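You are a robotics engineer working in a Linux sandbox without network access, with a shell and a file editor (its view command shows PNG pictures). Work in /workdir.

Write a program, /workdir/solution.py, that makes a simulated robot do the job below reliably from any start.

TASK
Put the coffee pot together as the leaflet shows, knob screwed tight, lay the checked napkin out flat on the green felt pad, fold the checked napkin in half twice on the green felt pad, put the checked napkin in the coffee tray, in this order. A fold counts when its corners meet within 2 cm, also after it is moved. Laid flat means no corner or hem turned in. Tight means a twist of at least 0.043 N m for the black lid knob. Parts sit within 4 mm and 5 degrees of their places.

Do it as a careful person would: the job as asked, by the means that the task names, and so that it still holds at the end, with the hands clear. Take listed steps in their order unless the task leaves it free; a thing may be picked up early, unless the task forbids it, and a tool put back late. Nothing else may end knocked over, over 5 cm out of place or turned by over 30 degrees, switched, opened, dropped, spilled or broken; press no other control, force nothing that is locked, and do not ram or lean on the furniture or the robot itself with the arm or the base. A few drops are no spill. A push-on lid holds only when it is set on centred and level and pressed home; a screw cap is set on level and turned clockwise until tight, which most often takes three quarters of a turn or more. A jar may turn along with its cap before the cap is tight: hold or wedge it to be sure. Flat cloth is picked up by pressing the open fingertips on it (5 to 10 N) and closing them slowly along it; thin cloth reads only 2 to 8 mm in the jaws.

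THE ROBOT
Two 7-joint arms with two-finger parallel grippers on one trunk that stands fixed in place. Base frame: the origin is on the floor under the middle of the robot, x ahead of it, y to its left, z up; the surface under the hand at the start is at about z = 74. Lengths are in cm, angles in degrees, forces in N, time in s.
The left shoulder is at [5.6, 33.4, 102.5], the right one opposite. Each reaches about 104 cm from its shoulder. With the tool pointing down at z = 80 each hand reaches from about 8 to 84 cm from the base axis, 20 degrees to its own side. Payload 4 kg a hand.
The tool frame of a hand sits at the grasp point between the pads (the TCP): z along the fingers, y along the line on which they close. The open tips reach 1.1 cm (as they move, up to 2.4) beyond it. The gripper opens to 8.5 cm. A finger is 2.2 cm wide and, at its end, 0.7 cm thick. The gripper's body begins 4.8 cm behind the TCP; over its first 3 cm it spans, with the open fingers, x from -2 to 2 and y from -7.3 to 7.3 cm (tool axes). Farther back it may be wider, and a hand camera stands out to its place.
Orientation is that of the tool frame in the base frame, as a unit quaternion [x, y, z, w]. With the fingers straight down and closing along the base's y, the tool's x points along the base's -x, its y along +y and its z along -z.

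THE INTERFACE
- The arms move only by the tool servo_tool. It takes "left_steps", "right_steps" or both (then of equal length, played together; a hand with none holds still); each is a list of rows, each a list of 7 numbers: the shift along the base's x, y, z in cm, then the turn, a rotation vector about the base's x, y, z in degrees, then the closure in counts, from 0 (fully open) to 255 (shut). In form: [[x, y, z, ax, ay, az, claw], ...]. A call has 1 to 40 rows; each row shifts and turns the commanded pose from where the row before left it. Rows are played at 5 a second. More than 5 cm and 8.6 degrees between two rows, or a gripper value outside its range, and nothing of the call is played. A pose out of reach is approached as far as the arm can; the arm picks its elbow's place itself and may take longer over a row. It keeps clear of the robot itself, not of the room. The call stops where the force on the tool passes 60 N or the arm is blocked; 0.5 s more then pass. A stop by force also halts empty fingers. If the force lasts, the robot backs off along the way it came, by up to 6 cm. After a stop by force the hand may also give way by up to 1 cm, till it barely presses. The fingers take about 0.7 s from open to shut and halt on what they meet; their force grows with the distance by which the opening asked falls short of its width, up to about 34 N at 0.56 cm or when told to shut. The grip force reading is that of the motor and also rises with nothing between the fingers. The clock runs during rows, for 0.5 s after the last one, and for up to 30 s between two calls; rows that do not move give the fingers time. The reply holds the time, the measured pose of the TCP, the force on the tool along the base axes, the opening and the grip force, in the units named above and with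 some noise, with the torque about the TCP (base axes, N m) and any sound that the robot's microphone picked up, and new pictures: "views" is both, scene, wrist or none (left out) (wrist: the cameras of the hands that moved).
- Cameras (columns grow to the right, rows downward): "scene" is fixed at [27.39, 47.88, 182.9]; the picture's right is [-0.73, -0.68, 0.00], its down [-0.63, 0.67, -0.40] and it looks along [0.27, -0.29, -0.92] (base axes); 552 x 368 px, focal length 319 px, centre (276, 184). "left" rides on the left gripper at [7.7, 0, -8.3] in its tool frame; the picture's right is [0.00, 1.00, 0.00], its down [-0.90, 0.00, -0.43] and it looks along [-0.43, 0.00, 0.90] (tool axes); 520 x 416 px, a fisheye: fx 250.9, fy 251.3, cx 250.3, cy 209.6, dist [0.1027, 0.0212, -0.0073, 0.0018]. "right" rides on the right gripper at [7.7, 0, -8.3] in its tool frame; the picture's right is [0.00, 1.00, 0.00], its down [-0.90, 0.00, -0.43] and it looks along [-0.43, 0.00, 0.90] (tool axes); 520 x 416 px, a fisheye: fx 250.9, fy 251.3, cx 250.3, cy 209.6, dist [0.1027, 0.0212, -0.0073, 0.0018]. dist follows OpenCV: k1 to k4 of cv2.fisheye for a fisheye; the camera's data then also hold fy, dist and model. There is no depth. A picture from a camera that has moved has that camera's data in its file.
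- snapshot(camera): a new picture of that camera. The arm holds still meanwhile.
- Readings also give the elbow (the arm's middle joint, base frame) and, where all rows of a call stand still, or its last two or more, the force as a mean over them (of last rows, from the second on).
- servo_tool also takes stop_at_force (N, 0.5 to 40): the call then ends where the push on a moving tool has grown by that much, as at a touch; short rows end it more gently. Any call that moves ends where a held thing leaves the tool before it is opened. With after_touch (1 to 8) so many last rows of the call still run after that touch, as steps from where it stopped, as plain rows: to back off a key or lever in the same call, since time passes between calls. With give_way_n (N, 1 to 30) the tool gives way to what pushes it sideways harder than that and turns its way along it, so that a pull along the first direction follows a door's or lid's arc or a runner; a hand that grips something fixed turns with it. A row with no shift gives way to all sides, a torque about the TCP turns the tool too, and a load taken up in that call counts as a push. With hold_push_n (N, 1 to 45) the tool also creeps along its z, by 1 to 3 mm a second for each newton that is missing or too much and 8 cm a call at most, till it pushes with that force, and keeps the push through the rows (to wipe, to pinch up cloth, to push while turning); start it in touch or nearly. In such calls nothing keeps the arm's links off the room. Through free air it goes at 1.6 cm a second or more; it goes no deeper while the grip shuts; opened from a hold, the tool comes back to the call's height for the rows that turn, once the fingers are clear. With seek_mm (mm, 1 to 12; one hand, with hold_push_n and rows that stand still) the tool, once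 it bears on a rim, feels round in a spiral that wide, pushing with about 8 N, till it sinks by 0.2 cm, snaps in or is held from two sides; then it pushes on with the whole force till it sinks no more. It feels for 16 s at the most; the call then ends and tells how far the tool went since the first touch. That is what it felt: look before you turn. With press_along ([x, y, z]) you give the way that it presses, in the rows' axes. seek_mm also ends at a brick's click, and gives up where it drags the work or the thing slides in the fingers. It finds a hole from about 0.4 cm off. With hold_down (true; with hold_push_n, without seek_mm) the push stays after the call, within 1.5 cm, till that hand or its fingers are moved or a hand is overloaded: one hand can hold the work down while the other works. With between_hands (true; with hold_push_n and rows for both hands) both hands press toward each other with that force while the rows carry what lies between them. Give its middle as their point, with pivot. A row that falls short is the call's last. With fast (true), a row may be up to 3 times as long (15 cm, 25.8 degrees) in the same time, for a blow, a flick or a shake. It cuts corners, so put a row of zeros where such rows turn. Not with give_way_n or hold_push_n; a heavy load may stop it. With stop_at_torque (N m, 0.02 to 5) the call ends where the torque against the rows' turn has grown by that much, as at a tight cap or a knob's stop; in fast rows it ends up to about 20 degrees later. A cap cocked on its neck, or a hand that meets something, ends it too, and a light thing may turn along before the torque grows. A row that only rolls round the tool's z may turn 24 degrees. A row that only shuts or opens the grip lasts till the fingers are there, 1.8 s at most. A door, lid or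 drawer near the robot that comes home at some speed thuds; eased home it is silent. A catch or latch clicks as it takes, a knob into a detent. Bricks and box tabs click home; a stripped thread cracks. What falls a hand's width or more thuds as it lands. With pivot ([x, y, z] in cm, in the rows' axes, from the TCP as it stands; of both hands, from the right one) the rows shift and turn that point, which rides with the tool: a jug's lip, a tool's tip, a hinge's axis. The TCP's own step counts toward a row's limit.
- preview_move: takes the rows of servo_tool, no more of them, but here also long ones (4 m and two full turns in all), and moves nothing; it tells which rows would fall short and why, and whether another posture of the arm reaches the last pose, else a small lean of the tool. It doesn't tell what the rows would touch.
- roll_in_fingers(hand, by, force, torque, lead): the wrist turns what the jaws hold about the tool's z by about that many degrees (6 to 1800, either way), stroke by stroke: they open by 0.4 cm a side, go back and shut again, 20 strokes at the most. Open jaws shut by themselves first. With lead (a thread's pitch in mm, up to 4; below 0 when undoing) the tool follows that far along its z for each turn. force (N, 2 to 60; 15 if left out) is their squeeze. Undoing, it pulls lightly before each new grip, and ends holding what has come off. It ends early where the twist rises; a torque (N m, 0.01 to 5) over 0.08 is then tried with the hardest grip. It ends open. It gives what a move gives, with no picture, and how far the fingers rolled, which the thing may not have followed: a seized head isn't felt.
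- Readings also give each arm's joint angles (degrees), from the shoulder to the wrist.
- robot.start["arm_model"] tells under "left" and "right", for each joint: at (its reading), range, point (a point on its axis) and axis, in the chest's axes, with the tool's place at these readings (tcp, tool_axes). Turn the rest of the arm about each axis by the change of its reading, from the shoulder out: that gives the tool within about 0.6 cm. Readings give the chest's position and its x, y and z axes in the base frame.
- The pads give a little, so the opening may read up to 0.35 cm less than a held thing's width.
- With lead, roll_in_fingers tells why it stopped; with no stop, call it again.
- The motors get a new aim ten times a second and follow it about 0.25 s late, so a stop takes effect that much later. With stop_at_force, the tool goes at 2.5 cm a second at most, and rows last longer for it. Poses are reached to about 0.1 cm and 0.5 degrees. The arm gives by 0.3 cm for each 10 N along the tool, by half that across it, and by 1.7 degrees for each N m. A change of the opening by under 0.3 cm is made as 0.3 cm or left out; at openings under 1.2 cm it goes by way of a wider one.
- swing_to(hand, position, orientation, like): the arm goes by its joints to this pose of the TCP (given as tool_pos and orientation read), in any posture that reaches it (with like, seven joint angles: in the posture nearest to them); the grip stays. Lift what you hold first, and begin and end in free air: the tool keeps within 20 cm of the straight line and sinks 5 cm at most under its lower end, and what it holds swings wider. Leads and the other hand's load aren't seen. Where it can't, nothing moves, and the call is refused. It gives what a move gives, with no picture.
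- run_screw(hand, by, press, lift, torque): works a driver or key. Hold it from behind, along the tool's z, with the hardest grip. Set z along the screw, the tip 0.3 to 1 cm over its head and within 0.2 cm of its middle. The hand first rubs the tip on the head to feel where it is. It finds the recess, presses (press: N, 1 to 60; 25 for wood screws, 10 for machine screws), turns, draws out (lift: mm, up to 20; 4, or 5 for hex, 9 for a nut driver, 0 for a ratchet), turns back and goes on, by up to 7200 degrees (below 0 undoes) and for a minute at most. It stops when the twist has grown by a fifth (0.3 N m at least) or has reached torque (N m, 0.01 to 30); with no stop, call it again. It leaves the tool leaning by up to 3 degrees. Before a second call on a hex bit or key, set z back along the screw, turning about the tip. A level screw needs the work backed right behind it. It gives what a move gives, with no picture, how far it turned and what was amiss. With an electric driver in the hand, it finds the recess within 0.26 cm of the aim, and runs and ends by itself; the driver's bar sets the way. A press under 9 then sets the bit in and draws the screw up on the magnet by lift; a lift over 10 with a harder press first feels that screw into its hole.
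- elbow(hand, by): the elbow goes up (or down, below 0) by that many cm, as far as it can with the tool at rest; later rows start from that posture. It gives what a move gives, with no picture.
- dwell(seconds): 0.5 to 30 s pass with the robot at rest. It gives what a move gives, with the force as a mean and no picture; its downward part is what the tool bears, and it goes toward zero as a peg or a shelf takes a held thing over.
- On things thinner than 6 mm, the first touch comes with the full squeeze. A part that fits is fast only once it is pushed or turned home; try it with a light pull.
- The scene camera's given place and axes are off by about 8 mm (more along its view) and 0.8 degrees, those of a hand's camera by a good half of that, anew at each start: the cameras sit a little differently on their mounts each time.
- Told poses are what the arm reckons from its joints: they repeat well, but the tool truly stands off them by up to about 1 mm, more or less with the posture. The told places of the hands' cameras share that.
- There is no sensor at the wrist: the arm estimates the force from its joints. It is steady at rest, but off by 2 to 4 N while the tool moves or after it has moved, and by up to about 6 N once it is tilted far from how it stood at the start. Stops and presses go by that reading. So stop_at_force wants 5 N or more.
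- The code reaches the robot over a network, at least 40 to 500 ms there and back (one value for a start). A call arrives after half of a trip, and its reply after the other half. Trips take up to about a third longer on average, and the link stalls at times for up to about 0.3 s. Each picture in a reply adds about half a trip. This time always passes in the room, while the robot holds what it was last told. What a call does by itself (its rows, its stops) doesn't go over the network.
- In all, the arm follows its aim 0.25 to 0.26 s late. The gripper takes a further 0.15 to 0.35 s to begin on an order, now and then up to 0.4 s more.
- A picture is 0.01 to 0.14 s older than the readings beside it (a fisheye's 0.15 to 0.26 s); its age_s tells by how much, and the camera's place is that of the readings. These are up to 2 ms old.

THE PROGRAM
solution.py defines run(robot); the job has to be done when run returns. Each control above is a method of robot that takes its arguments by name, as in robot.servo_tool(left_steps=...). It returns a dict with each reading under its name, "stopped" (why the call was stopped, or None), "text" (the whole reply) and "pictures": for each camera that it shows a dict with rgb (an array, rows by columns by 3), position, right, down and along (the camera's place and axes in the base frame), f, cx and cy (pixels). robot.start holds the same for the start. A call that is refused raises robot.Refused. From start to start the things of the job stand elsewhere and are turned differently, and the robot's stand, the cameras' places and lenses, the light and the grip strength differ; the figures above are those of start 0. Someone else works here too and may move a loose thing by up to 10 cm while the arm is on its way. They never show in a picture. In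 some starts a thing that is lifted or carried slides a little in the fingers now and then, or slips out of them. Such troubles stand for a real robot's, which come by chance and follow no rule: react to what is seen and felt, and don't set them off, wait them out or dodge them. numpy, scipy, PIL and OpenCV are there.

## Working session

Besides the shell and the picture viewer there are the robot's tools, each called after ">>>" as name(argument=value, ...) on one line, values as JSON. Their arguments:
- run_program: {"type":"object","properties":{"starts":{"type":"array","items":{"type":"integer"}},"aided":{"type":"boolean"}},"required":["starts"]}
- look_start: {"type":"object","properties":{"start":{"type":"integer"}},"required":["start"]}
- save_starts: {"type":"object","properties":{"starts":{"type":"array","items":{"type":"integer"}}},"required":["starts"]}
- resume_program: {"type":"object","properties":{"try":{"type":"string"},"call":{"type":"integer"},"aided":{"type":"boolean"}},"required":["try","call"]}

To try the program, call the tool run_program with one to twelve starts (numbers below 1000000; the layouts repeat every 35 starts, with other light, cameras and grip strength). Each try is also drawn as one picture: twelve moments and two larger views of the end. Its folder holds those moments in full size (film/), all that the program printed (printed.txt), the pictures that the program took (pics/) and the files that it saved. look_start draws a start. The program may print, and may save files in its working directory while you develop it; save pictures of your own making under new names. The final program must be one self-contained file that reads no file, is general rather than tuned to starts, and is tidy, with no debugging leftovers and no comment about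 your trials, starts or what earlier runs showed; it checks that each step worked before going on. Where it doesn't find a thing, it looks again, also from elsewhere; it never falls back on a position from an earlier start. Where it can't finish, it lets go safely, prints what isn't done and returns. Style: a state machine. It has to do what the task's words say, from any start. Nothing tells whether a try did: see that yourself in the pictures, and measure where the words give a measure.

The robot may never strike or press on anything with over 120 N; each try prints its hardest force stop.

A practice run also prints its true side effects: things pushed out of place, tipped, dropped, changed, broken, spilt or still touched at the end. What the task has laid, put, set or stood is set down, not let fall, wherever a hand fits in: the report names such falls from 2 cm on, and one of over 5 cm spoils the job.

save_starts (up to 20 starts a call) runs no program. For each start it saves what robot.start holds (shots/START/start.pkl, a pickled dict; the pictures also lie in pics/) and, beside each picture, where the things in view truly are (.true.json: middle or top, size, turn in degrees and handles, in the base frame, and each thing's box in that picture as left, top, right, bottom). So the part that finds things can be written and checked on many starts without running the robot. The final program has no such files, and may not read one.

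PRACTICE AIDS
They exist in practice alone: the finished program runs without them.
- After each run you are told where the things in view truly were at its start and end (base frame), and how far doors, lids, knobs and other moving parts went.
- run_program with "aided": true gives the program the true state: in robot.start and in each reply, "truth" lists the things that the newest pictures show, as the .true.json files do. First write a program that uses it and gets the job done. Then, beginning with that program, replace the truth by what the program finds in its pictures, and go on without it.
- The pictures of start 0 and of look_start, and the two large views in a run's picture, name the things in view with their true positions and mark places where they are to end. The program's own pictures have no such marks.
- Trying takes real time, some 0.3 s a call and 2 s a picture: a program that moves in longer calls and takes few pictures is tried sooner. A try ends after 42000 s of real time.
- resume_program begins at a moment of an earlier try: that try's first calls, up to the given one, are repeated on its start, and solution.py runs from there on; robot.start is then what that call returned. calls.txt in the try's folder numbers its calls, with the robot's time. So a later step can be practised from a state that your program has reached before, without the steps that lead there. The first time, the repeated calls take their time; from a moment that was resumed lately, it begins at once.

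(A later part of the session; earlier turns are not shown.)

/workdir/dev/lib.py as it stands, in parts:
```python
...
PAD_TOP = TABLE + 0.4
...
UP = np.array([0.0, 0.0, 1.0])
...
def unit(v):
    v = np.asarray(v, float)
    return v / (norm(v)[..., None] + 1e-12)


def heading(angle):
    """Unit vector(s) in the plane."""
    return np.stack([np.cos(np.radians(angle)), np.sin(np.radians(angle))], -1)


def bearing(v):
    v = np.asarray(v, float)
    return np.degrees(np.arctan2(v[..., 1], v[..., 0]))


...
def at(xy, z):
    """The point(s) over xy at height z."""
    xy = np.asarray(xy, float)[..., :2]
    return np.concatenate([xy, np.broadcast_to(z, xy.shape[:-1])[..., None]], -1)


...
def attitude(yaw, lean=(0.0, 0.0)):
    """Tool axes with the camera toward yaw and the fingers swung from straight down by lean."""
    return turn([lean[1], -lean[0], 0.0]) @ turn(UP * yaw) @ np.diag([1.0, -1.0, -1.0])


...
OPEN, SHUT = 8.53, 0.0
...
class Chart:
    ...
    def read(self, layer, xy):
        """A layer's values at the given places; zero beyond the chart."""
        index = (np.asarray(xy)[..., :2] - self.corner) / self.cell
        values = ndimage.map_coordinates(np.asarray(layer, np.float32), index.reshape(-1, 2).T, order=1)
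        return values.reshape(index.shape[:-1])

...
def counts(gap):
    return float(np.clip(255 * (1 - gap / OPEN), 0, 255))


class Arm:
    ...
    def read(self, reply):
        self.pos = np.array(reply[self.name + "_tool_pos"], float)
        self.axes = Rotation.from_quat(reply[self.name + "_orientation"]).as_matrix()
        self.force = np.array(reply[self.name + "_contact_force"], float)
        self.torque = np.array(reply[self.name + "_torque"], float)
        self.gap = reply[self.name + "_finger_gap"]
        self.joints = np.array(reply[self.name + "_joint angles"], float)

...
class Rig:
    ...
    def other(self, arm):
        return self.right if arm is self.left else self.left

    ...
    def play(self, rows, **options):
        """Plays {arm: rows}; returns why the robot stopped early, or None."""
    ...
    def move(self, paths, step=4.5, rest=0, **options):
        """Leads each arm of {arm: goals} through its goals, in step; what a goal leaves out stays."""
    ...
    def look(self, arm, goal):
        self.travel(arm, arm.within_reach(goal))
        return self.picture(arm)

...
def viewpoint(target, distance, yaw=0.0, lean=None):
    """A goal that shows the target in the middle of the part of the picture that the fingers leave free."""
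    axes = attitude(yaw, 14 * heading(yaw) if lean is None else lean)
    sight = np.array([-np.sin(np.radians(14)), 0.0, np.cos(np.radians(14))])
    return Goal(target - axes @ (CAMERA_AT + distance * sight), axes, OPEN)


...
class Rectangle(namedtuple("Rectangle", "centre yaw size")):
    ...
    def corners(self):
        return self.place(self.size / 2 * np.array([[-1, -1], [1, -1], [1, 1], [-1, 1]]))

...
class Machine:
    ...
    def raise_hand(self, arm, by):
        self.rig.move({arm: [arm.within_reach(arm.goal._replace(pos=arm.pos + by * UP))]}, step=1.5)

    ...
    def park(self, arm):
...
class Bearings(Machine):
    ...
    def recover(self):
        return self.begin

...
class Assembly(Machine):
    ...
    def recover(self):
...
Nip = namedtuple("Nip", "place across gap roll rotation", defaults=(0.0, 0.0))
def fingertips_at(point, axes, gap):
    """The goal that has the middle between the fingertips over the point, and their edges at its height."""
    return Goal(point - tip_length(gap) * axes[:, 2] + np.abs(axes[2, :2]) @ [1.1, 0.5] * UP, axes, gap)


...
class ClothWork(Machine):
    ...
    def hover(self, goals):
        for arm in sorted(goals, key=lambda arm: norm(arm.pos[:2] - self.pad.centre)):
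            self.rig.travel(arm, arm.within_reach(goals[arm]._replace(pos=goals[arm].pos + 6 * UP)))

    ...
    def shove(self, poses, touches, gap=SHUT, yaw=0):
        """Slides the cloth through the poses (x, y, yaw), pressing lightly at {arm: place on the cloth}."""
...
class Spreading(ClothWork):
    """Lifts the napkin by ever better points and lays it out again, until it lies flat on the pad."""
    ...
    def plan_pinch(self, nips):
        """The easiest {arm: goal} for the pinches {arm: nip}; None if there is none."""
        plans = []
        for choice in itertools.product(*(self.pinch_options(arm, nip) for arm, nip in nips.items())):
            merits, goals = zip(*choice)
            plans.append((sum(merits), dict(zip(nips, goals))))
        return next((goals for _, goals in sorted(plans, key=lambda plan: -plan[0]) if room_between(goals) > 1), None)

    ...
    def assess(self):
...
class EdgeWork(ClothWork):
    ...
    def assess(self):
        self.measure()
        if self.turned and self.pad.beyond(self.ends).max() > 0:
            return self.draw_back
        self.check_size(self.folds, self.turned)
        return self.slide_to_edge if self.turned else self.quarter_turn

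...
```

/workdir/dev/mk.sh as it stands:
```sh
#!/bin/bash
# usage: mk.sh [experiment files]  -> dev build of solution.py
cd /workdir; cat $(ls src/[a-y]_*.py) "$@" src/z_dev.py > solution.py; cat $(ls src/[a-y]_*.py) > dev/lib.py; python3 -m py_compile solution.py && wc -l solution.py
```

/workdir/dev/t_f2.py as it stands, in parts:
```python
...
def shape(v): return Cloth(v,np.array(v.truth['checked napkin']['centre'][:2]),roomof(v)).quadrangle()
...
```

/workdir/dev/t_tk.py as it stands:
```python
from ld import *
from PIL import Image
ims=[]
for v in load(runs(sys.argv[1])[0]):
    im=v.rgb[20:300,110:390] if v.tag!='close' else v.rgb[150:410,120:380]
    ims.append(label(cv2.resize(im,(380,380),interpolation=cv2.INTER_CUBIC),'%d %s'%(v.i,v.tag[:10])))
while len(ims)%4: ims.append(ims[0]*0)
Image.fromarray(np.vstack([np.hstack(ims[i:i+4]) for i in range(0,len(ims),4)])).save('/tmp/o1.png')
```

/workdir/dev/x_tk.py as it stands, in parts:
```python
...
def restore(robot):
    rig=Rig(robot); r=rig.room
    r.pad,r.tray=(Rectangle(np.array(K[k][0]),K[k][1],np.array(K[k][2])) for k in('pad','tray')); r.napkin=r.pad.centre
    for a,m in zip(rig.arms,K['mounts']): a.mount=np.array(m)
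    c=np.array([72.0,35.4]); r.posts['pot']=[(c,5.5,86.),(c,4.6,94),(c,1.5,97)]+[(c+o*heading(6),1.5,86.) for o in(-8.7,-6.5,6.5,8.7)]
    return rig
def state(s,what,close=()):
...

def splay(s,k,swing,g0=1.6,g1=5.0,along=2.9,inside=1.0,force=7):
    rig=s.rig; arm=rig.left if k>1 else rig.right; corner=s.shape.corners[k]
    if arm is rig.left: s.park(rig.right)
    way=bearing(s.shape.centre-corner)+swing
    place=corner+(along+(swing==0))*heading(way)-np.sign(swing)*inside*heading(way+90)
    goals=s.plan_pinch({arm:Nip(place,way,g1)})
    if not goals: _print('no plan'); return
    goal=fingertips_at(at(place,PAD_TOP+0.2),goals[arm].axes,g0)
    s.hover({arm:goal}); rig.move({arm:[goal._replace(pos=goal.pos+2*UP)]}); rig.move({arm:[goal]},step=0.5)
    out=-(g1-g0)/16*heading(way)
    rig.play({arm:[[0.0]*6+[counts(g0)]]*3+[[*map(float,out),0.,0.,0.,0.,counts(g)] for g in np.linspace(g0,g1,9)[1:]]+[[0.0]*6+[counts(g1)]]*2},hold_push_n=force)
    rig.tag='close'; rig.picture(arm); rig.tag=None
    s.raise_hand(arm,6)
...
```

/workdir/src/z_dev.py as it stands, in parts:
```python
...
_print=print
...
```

View /tmp/o1.png

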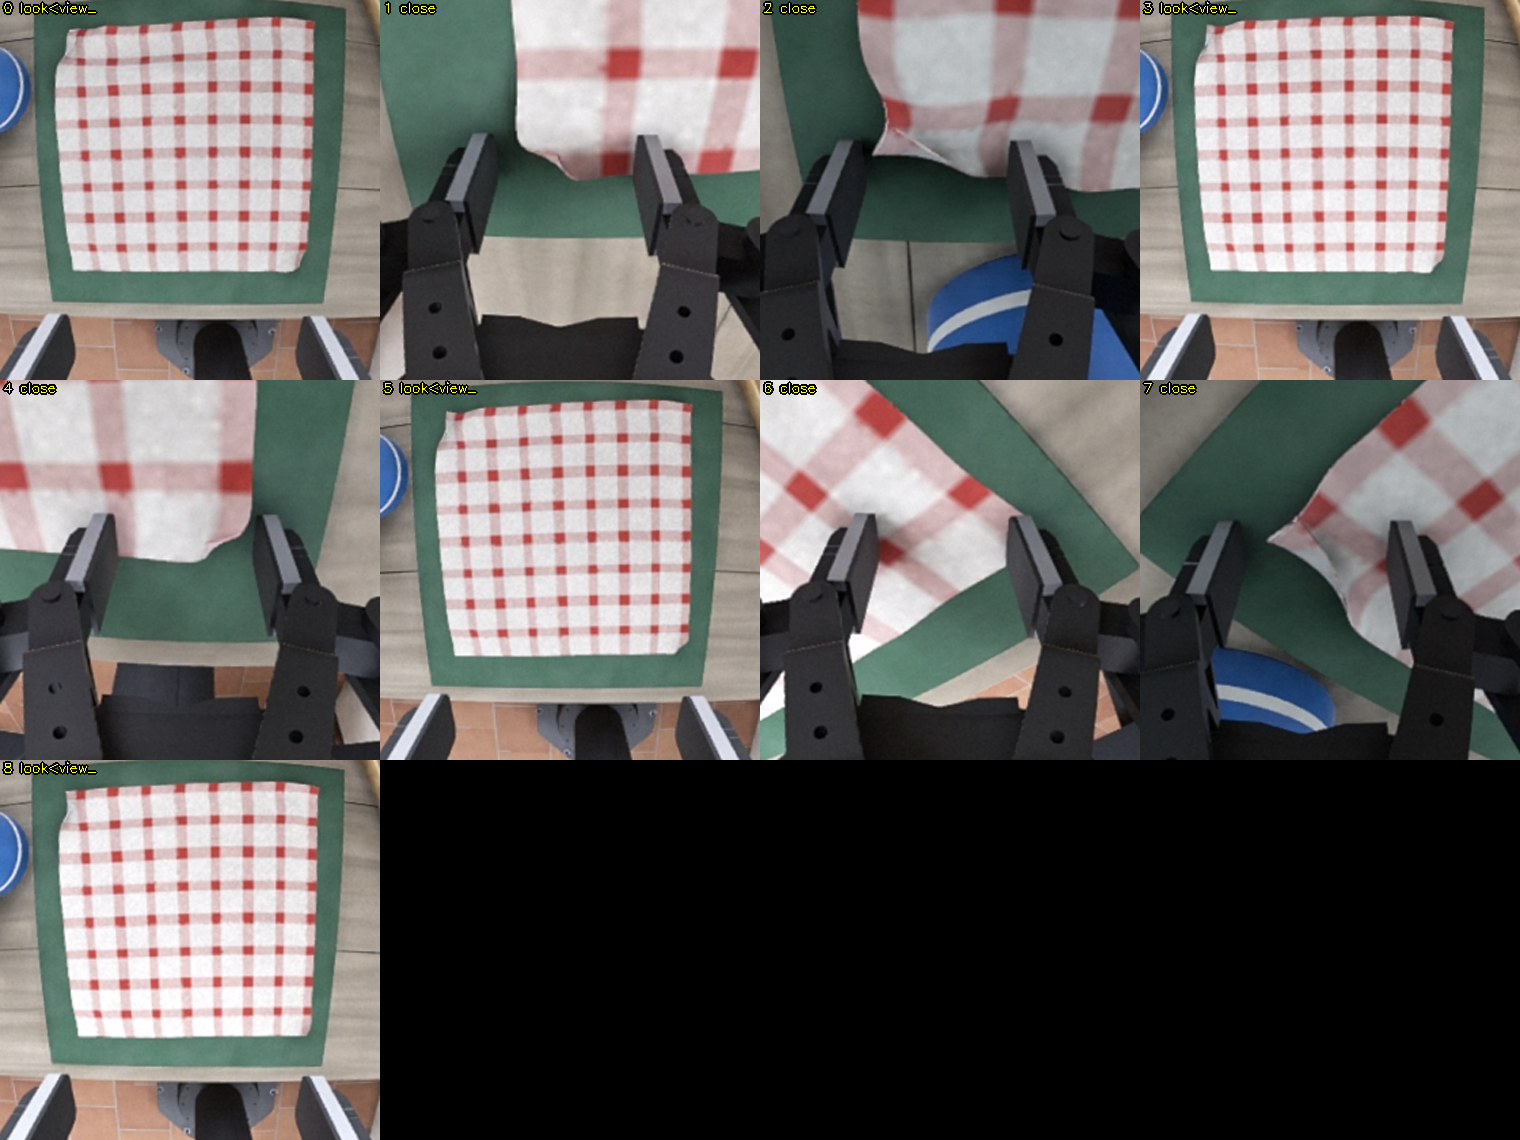

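```bash
cd /workdir && python3 - <<'EOF'
s=open('dev/x_tk.py').read()
s=s[:s.index('def splay')]+'''
def splay(s,k,swing,g0=1.6,g1=5.6,force=7):
    rig=s.rig; arm=rig.left if k>1 else rig.right; corner=s.shape.corners[k]
    s.park(rig.other(arm))
    diag=bearing(s.shape.centre-corner); outer=corner+max(s.shape.missing[k]+1.1,2.5)*heading(diag)
    for way in diag+swing*np.array([1,.6,.3,0]):
        place=outer+(g0/2+.35)*heading(way)
        if goals:=s.plan_pinch({arm:Nip(place-(g1-g0)/2*heading(way),way,g1)}): break
    else: _print('no plan'); return
    goal=fingertips_at(at(place,PAD_TOP+0.2),goals[arm].axes,g0)
    s.hover({arm:goal}); rig.move({arm:[goal._replace(pos=goal.pos+at(1.5*heading(way),2))]}); rig.move({arm:[goal]},step=0.5)
    out=-(g1-g0)/16*heading(way)
    rig.play({arm:[[0.0]*6+[counts(g0)]]*3+[[*map(float,out),0.,0.,0.,0.,counts(g)] for g in np.linspace(g0,g1,9)[1:]]+[[0.0]*6+[counts(g1)]]*2},hold_push_n=force)
    s.raise_hand(arm,6)
def run(robot):
    s=Spreading(restore(robot)); s.areas=[990]*3
    for n in range(5):
        state(s,'start')
        for swing in (0,35,-35):
            ks=[k for k in range(4) if s.shape.missing[k]>=0.7]
            if not ks or s.shape.waviness>1.6: break
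            for k in ks: splay(s,k,swing)
            state(s,'  sw%d'%swing)
        if n==4: break
        s.laid=False
        try: s.assess()()
        except Trouble as e: _print(e); s.recover()
'''
open('dev/x_tk.py','w').write(s)
EOF
dev/mk.sh dev/x_tk.py
```

```text
2294 solution.py
```

>>> resume_program(try="109_start317", call=282, aided=true)

```text
start 317: the program ran to its end; ended at 1170 s after 166 calls; force stops 0; side effects: none; picture: runs/113_start317/film.png
truly, at the start (base frame, cm): blue enamel pot middle [73.8, 36.0, 80.0], turned 4.0 degrees; filter chamber middle [73.4, 59.9, 78.0], turned 114.0 degrees; coffee tamper middle [58.1, 40.0, 76.7], turned -81.0 degrees; water sieve middle [55.2, 61.4, 74.9], turned -57.0 degrees; enamel lid middle [46.5, 34.7, 75.5], turned 156.0 degrees; black lid knob middle [70.5, 48.4, 75.1], turned -158.0 degrees; checked napkin middle [56.4, -25.2, 75.9], its own corners [[50.4, -14.8, 74.1], [46.7, -23.6, 74.9], [62.7, -26.1, 75.9], [57.3, -21.1, 74.4]], 20% lying open; green felt pad top [63.0, 10.3, 74.4], turned -90.0 degrees; coffee tray top [82.4, -24.2, 74.5], turned -65.0 degrees
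truly, at the end (base frame, cm): blue enamel pot middle [72.0, 35.4, 80.0], turned 6.0 degrees; filter chamber middle [72.3, 35.4, 88.6], turned 115.0 degrees; water sieve middle [72.4, 35.4, 91.9], turned 66.0 degrees; enamel lid middle [72.4, 35.3, 93.5], turned -9.0 degrees; black lid knob middle [72.4, 35.3, 95.7], turned 77.0 degrees; checked napkin middle [56.9, 15.2, 74.5], its own corners [[41.0, 0.7, 74.0], [72.0, -0.4, 74.9], [72.4, 29.7, 75.4], [42.4, 28.8, 74.6]], 98% lying open; green felt pad top [63.0, 10.3, 74.4], turned -90.0 degrees; coffee tray top [82.4, -24.2, 74.5], turned -65.0 degrees
start miss [1.3 0.5 1.4 0.5] tip off [1.9, 1.0, 2.6, 0.3] z [1.7 1.4 0.9 0.4] centre [64.1 10.5] 0.96
  sw0 miss [0.1 0.7 0.6 0.6] tip off [0.4, 1.2, 1.9, 0.3] z [1.6 1.4 0.6 0.4] centre [65.7 11.9] 0.98
  sw35 miss [0.2 0.2 0.7 0.6] tip off [0.5, 0.4, 2.1, 0.3] z [1.6 0.4 0.7 0.4] centre [66.3 11.3] 0.97
no plan
  sw-35 miss [0.1 0.1 0.7 0.5] tip off [0.4, 0.4, 2.2, 0.3] z [1.6 0.4 0.7 0.4] centre [66.3 11.4] 0.97
start miss [0.2 0.5 0.1 0.9] tip off [0.1, 0.5, 0.5, 2.2] z [0.1 0.1 0.5 0.4] centre [62.8  8.9] 0.99
  sw0 miss [0.2 0.5 0.2 0.4] tip off [0.2, 0.5, 0.4, 1.6] z [0.1 0.1 0.2 0.7] centre [60.3 12. ] 0.98
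start miss [0.4 0.6 1.6 0.3] tip off [0.4, 1.0, 3.2, 0.3] z [0.2 0.6 1.1 0.1] centre [64.1 10.2] 0.98
no plan
  sw0 miss [0.3 0.6 1.5 0.3] tip off [0.3, 1.1, 3.2, 0.3] z [0.2 0.6 1.1 0.1] centre [64.1 10.2] 0.98
  sw35 miss [0.4 0.5 0.9 0.2] tip off [0.4, 1.0, 2.4, 0.3] z [0.2 0.8 0.7 0.1] centre [65.4 11.8] 0.98
no plan
  sw-35 miss [0.3 0.5 0.9 0.2] tip off [0.4, 1.0, 2.3, 0.2] z [0.2 0.8 0.7 0.1] centre [65.4 11.7] 0.98
the fingers do not hold the cloth
start miss [1.6 0.6 0.8 1.1] tip off [1.6, 0.9, 2.3, 0.8] z [0.8 0.7 0.8 0.1] centre [64.  10.9] 0.98
no plan
  sw0 miss [0.2 0.6 0.7 0.1] tip off [0.1, 1.0, 2.2, 0.6] z [0.6 0.8 0.9 0.1] centre [62.5 11.4] 0.97
start miss [0.6 1.3 0.5 1.3] tip off [0.6, 1.5, 0.5, 2.5] z [0.1 1.1 1.  0.3] centre [64.3  8. ] 0.97
  sw0 miss [0.6 0.6 0.4 1.1] tip off [0.6, 0.5, 0.4, 2.4] z [0.1 0.5 1.  0.2] centre [62.1 10.4] 0.98
  sw35 miss [0.6 0.4 0.4 1.3] tip off [0.7, 0.5, 0.4, 2.2] z [0.1 0.5 1.  0.3] centre [59.  12.4] 0.97
  sw-35 miss [0.8 0.5 0.8 1.3] tip off [1.1, 0.4, 0.2, 2.2] z [-0.4  0.5  1.   0.2] centre [57.2 15. ] 0.98
```

```bash
cd /workdir/dev && python3 t_tk.py 113
```

```text
(no output)
```

View /tmp/o1.png

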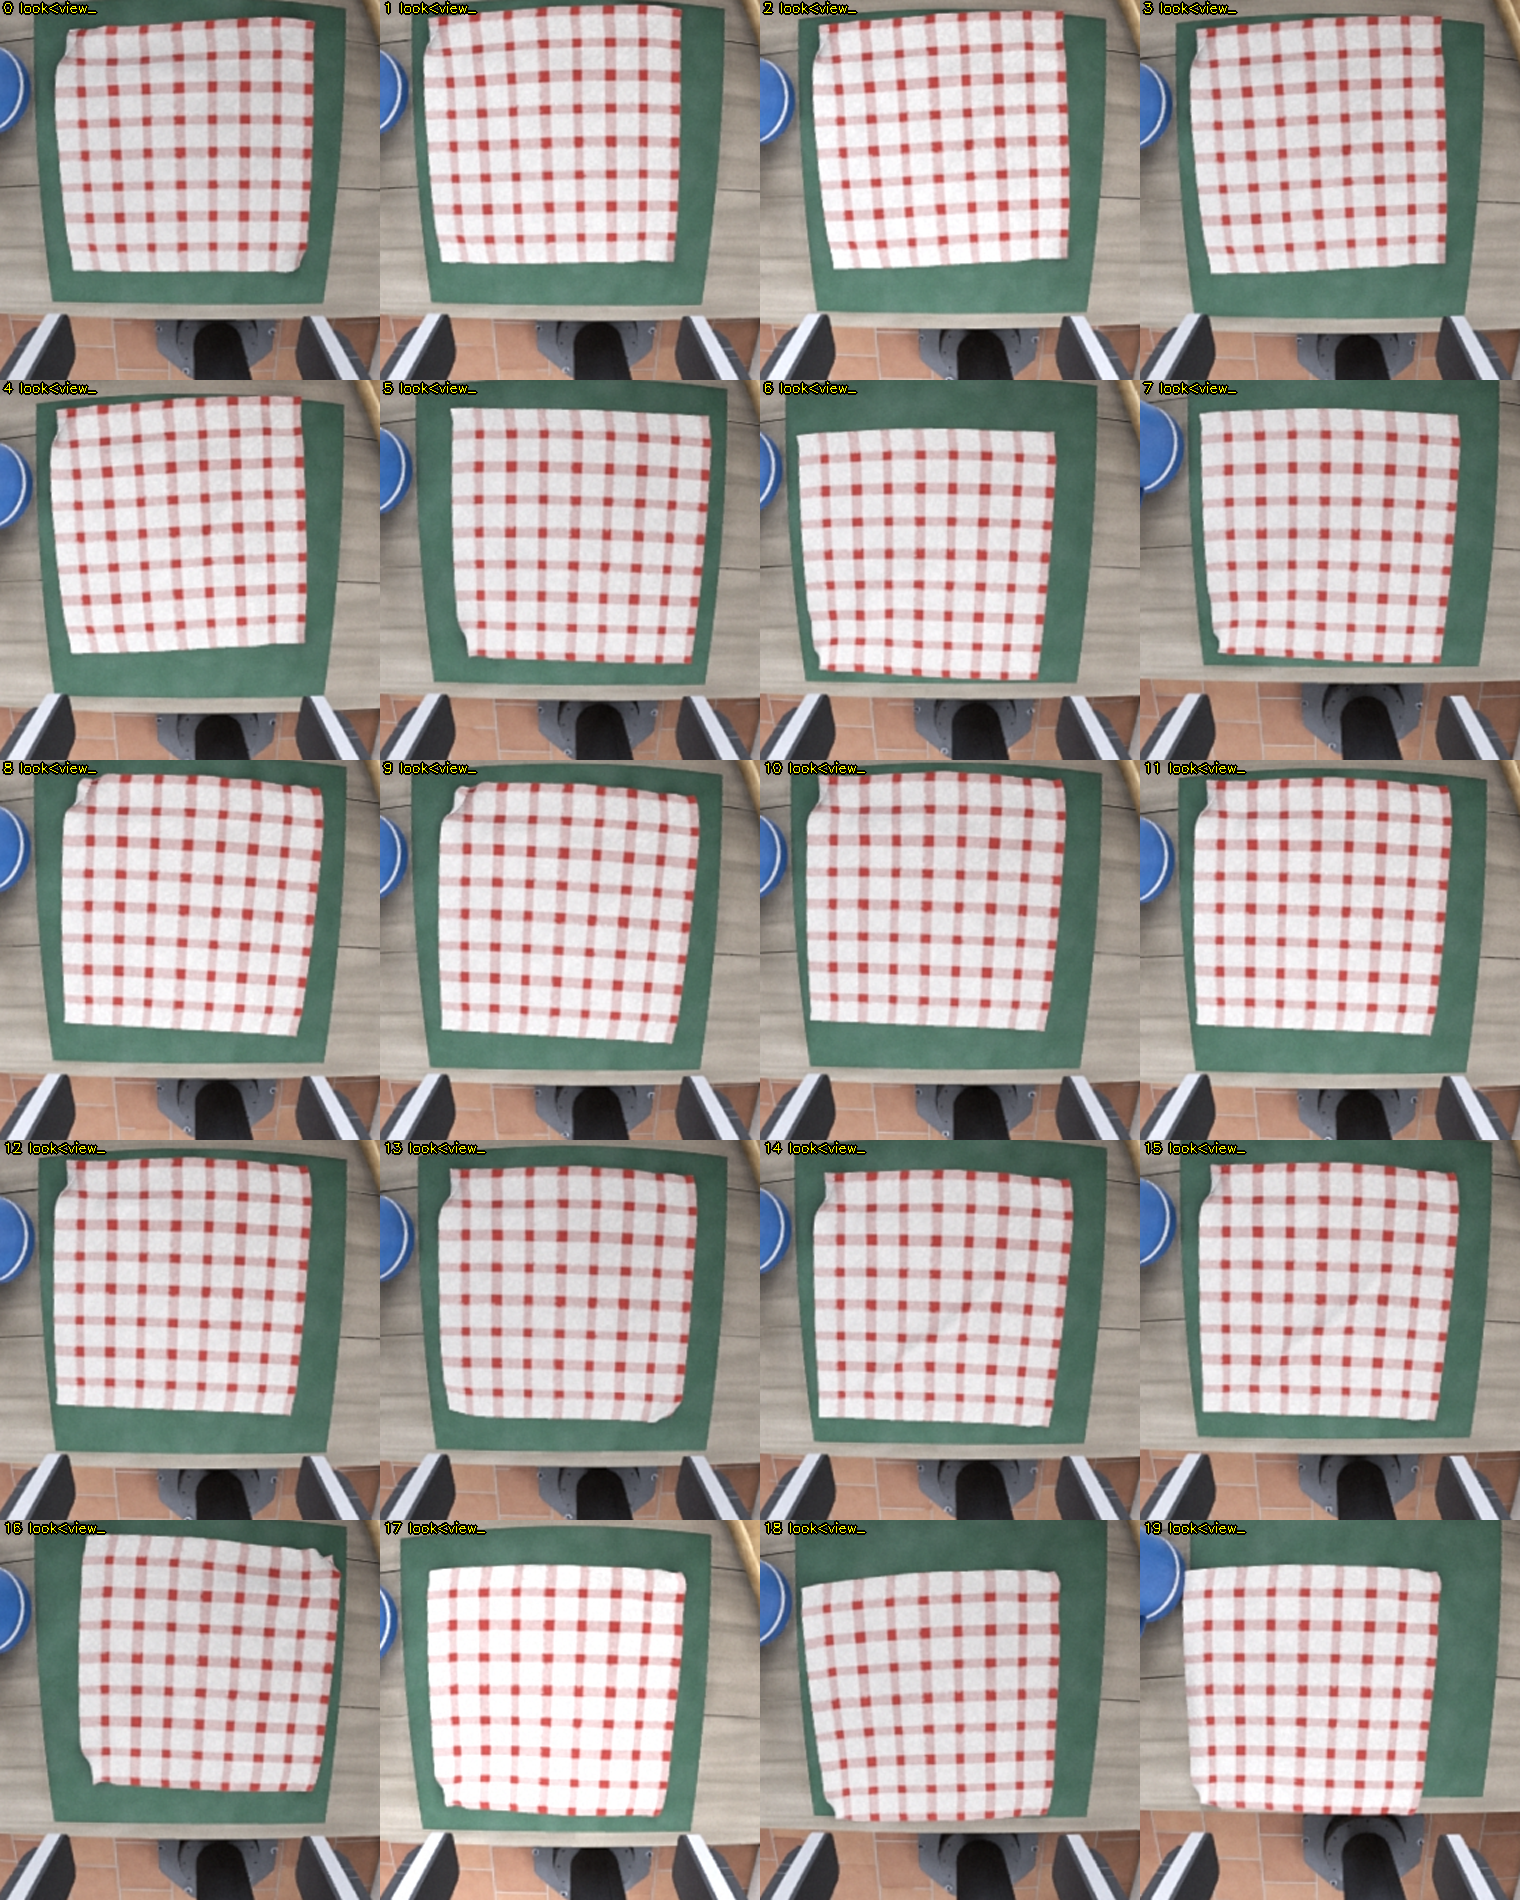

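```bash
cd /workdir && python3 - <<'EOF'
s=open('dev/x_tk.py').read()
s=s[:s.index('def run')]+'''
def rub(s,k,inside,aside,force,twist):
    rig=s.rig; arm=rig.left if k>1 else rig.right; corner=s.shape.corners[k]
    s.park(rig.other(arm))
    diag=bearing(s.shape.centre-corner); place=corner+inside*heading(diag)+aside*heading(diag+90)
    goal=fingertips_at(at(place,PAD_TOP+0.3),attitude(-60),SHUT)
    s.hover({arm:goal}); rig.move({arm:[goal._replace(pos=goal.pos+UP),goal]})
    rig.play({arm:[[0.0]*6+[255.]]*5+[[0.,0.,0.,0.,0.,twist/8,255.]]*8+[[0.,0.,0.,0.,0.,-twist/8,255.]]*8},hold_push_n=force)
    s.raise_hand(arm,6)
def close(s,k):
    s.park(s.rig.right); s.rig.tag='close2'
    for yaw,lean in ((0,(10,0)),(-90,(0,45)),(-90,(0,-30))):
        try: s.rig.look(s.rig.left,viewpoint(at(s.shape.corners[k]+2.5*unit(s.shape.centre-s.shape.corners[k]),PAD_TOP),13.5,yaw,lean))
        except Trouble as e: _print(e)
    s.rig.tag=None
def run(robot):
    s=Spreading(restore(robot)); state(s,'start')
    s.shove([[*s.shape.centre,0],[*(s.shape.centre+[-5,-11]),0]],{arm:[-8,10*arm.side] for arm in s.rig.arms})
    state(s,'moved'); close(s,2)
    splay(s,2,0,force=20); state(s,'f20')
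    splay(s,2,45,force=30); state(s,'f30')
    rub(s,2,3,-1,30,30); state(s,'rub')
    splay(s,2,-45,force=30); state(s,'f30')
'''
open('dev/x_tk.py','w').write(s)
EOF
dev/mk.sh dev/x_tk.py; sed -i "s/im=v.rgb\[20:300,110:390\] if/im=v.rgb[100:220,190:310] if v.tag=='close2' else v.rgb[20:300,110:390] if/" dev/t_tk.py
```

```text
2304 solution.py
```

>>> resume_program(try="109_start317", call=282, aided=true)

```text
start 317: the program ran to its end; ended at 843 s after 51 calls; force stops 0; side effects: none; picture: runs/114_start317/film.png
truly, at the start (base frame, cm): blue enamel pot middle [73.8, 36.0, 80.0], turned 4.0 degrees; filter chamber middle [73.4, 59.9, 78.0], turned 114.0 degrees; coffee tamper middle [58.1, 40.0, 76.7], turned -81.0 degrees; water sieve middle [55.2, 61.4, 74.9], turned -57.0 degrees; enamel lid middle [46.5, 34.7, 75.5], turned 156.0 degrees; black lid knob middle [70.5, 48.4, 75.1], turned -158.0 degrees; checked napkin middle [56.4, -25.2, 75.9], its own corners [[50.4, -14.8, 74.1], [46.7, -23.6, 74.9], [62.7, -26.1, 75.9], [57.3, -21.1, 74.4]], 20% lying open; green felt pad top [63.0, 10.3, 74.4], turned -90.0 degrees; coffee tray top [82.4, -24.2, 74.5], turned -65.0 degrees
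truly, at the end (base frame, cm): blue enamel pot middle [72.0, 35.4, 80.0], turned 6.0 degrees; filter chamber middle [72.3, 35.4, 88.6], turned 115.0 degrees; water sieve middle [72.4, 35.4, 91.9], turned 66.0 degrees; enamel lid middle [72.4, 35.3, 93.5], turned -9.0 degrees; black lid knob middle [72.4, 35.3, 95.7], turned 77.0 degrees; checked napkin middle [64.5, 5.1, 74.5], its own corners [[80.3, -9.6, 75.8], [50.4, -10.2, 75.8], [48.9, 19.9, 74.8], [79.0, 17.5, 74.8]], 96% lying open; green felt pad top [63.0, 10.3, 74.4], turned -90.0 degrees; coffee tray top [82.4, -24.2, 74.5], turned -65.0 degrees
start miss [1.3 0.5 1.4 0.5] tip off [1.9, 1.0, 2.6, 0.3] z [1.7 1.4 0.9 0.4] centre [64.1 10.5] 0.96
moved miss [1.2 1.4 1.1 0.4] tip off [1.2, 0.8, 2.1, 0.2] z [1.2 1.1 0.9 0.4] centre [59.2 -0.2] 0.98
no clear way for the left hand
f20 miss [1.4 0.7 0.3 0.4] tip off [1.4, 0.7, 0.4, 0.3] z [1.2 0.8 0.4 0.4] centre [61.3  1.4] 0.98
f30 miss [1.1 0.7 0.1 0.5] tip off [1.3, 1.0, 0.2, 0.3] z [1.2 1.5 0.4 0.4] centre [62.1  2.5] 0.97
rub miss [1.3 0.7 0.7 0.5] tip off [1.4, 1.0, 1.8, 0.2] z [1.2 1.5 0.6 0.4] centre [62.5  3.1] 0.98
f30 miss [1.  0.5 1.  0.6] tip off [1.2, 0.8, 2.4, 0.2] z [1.4 1.4 0.4 0.4] centre [64.6  4.9] 0.96
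```

```bash
cd /workdir/dev && python3 t_tk.py 114
```

```text
(no output)
```

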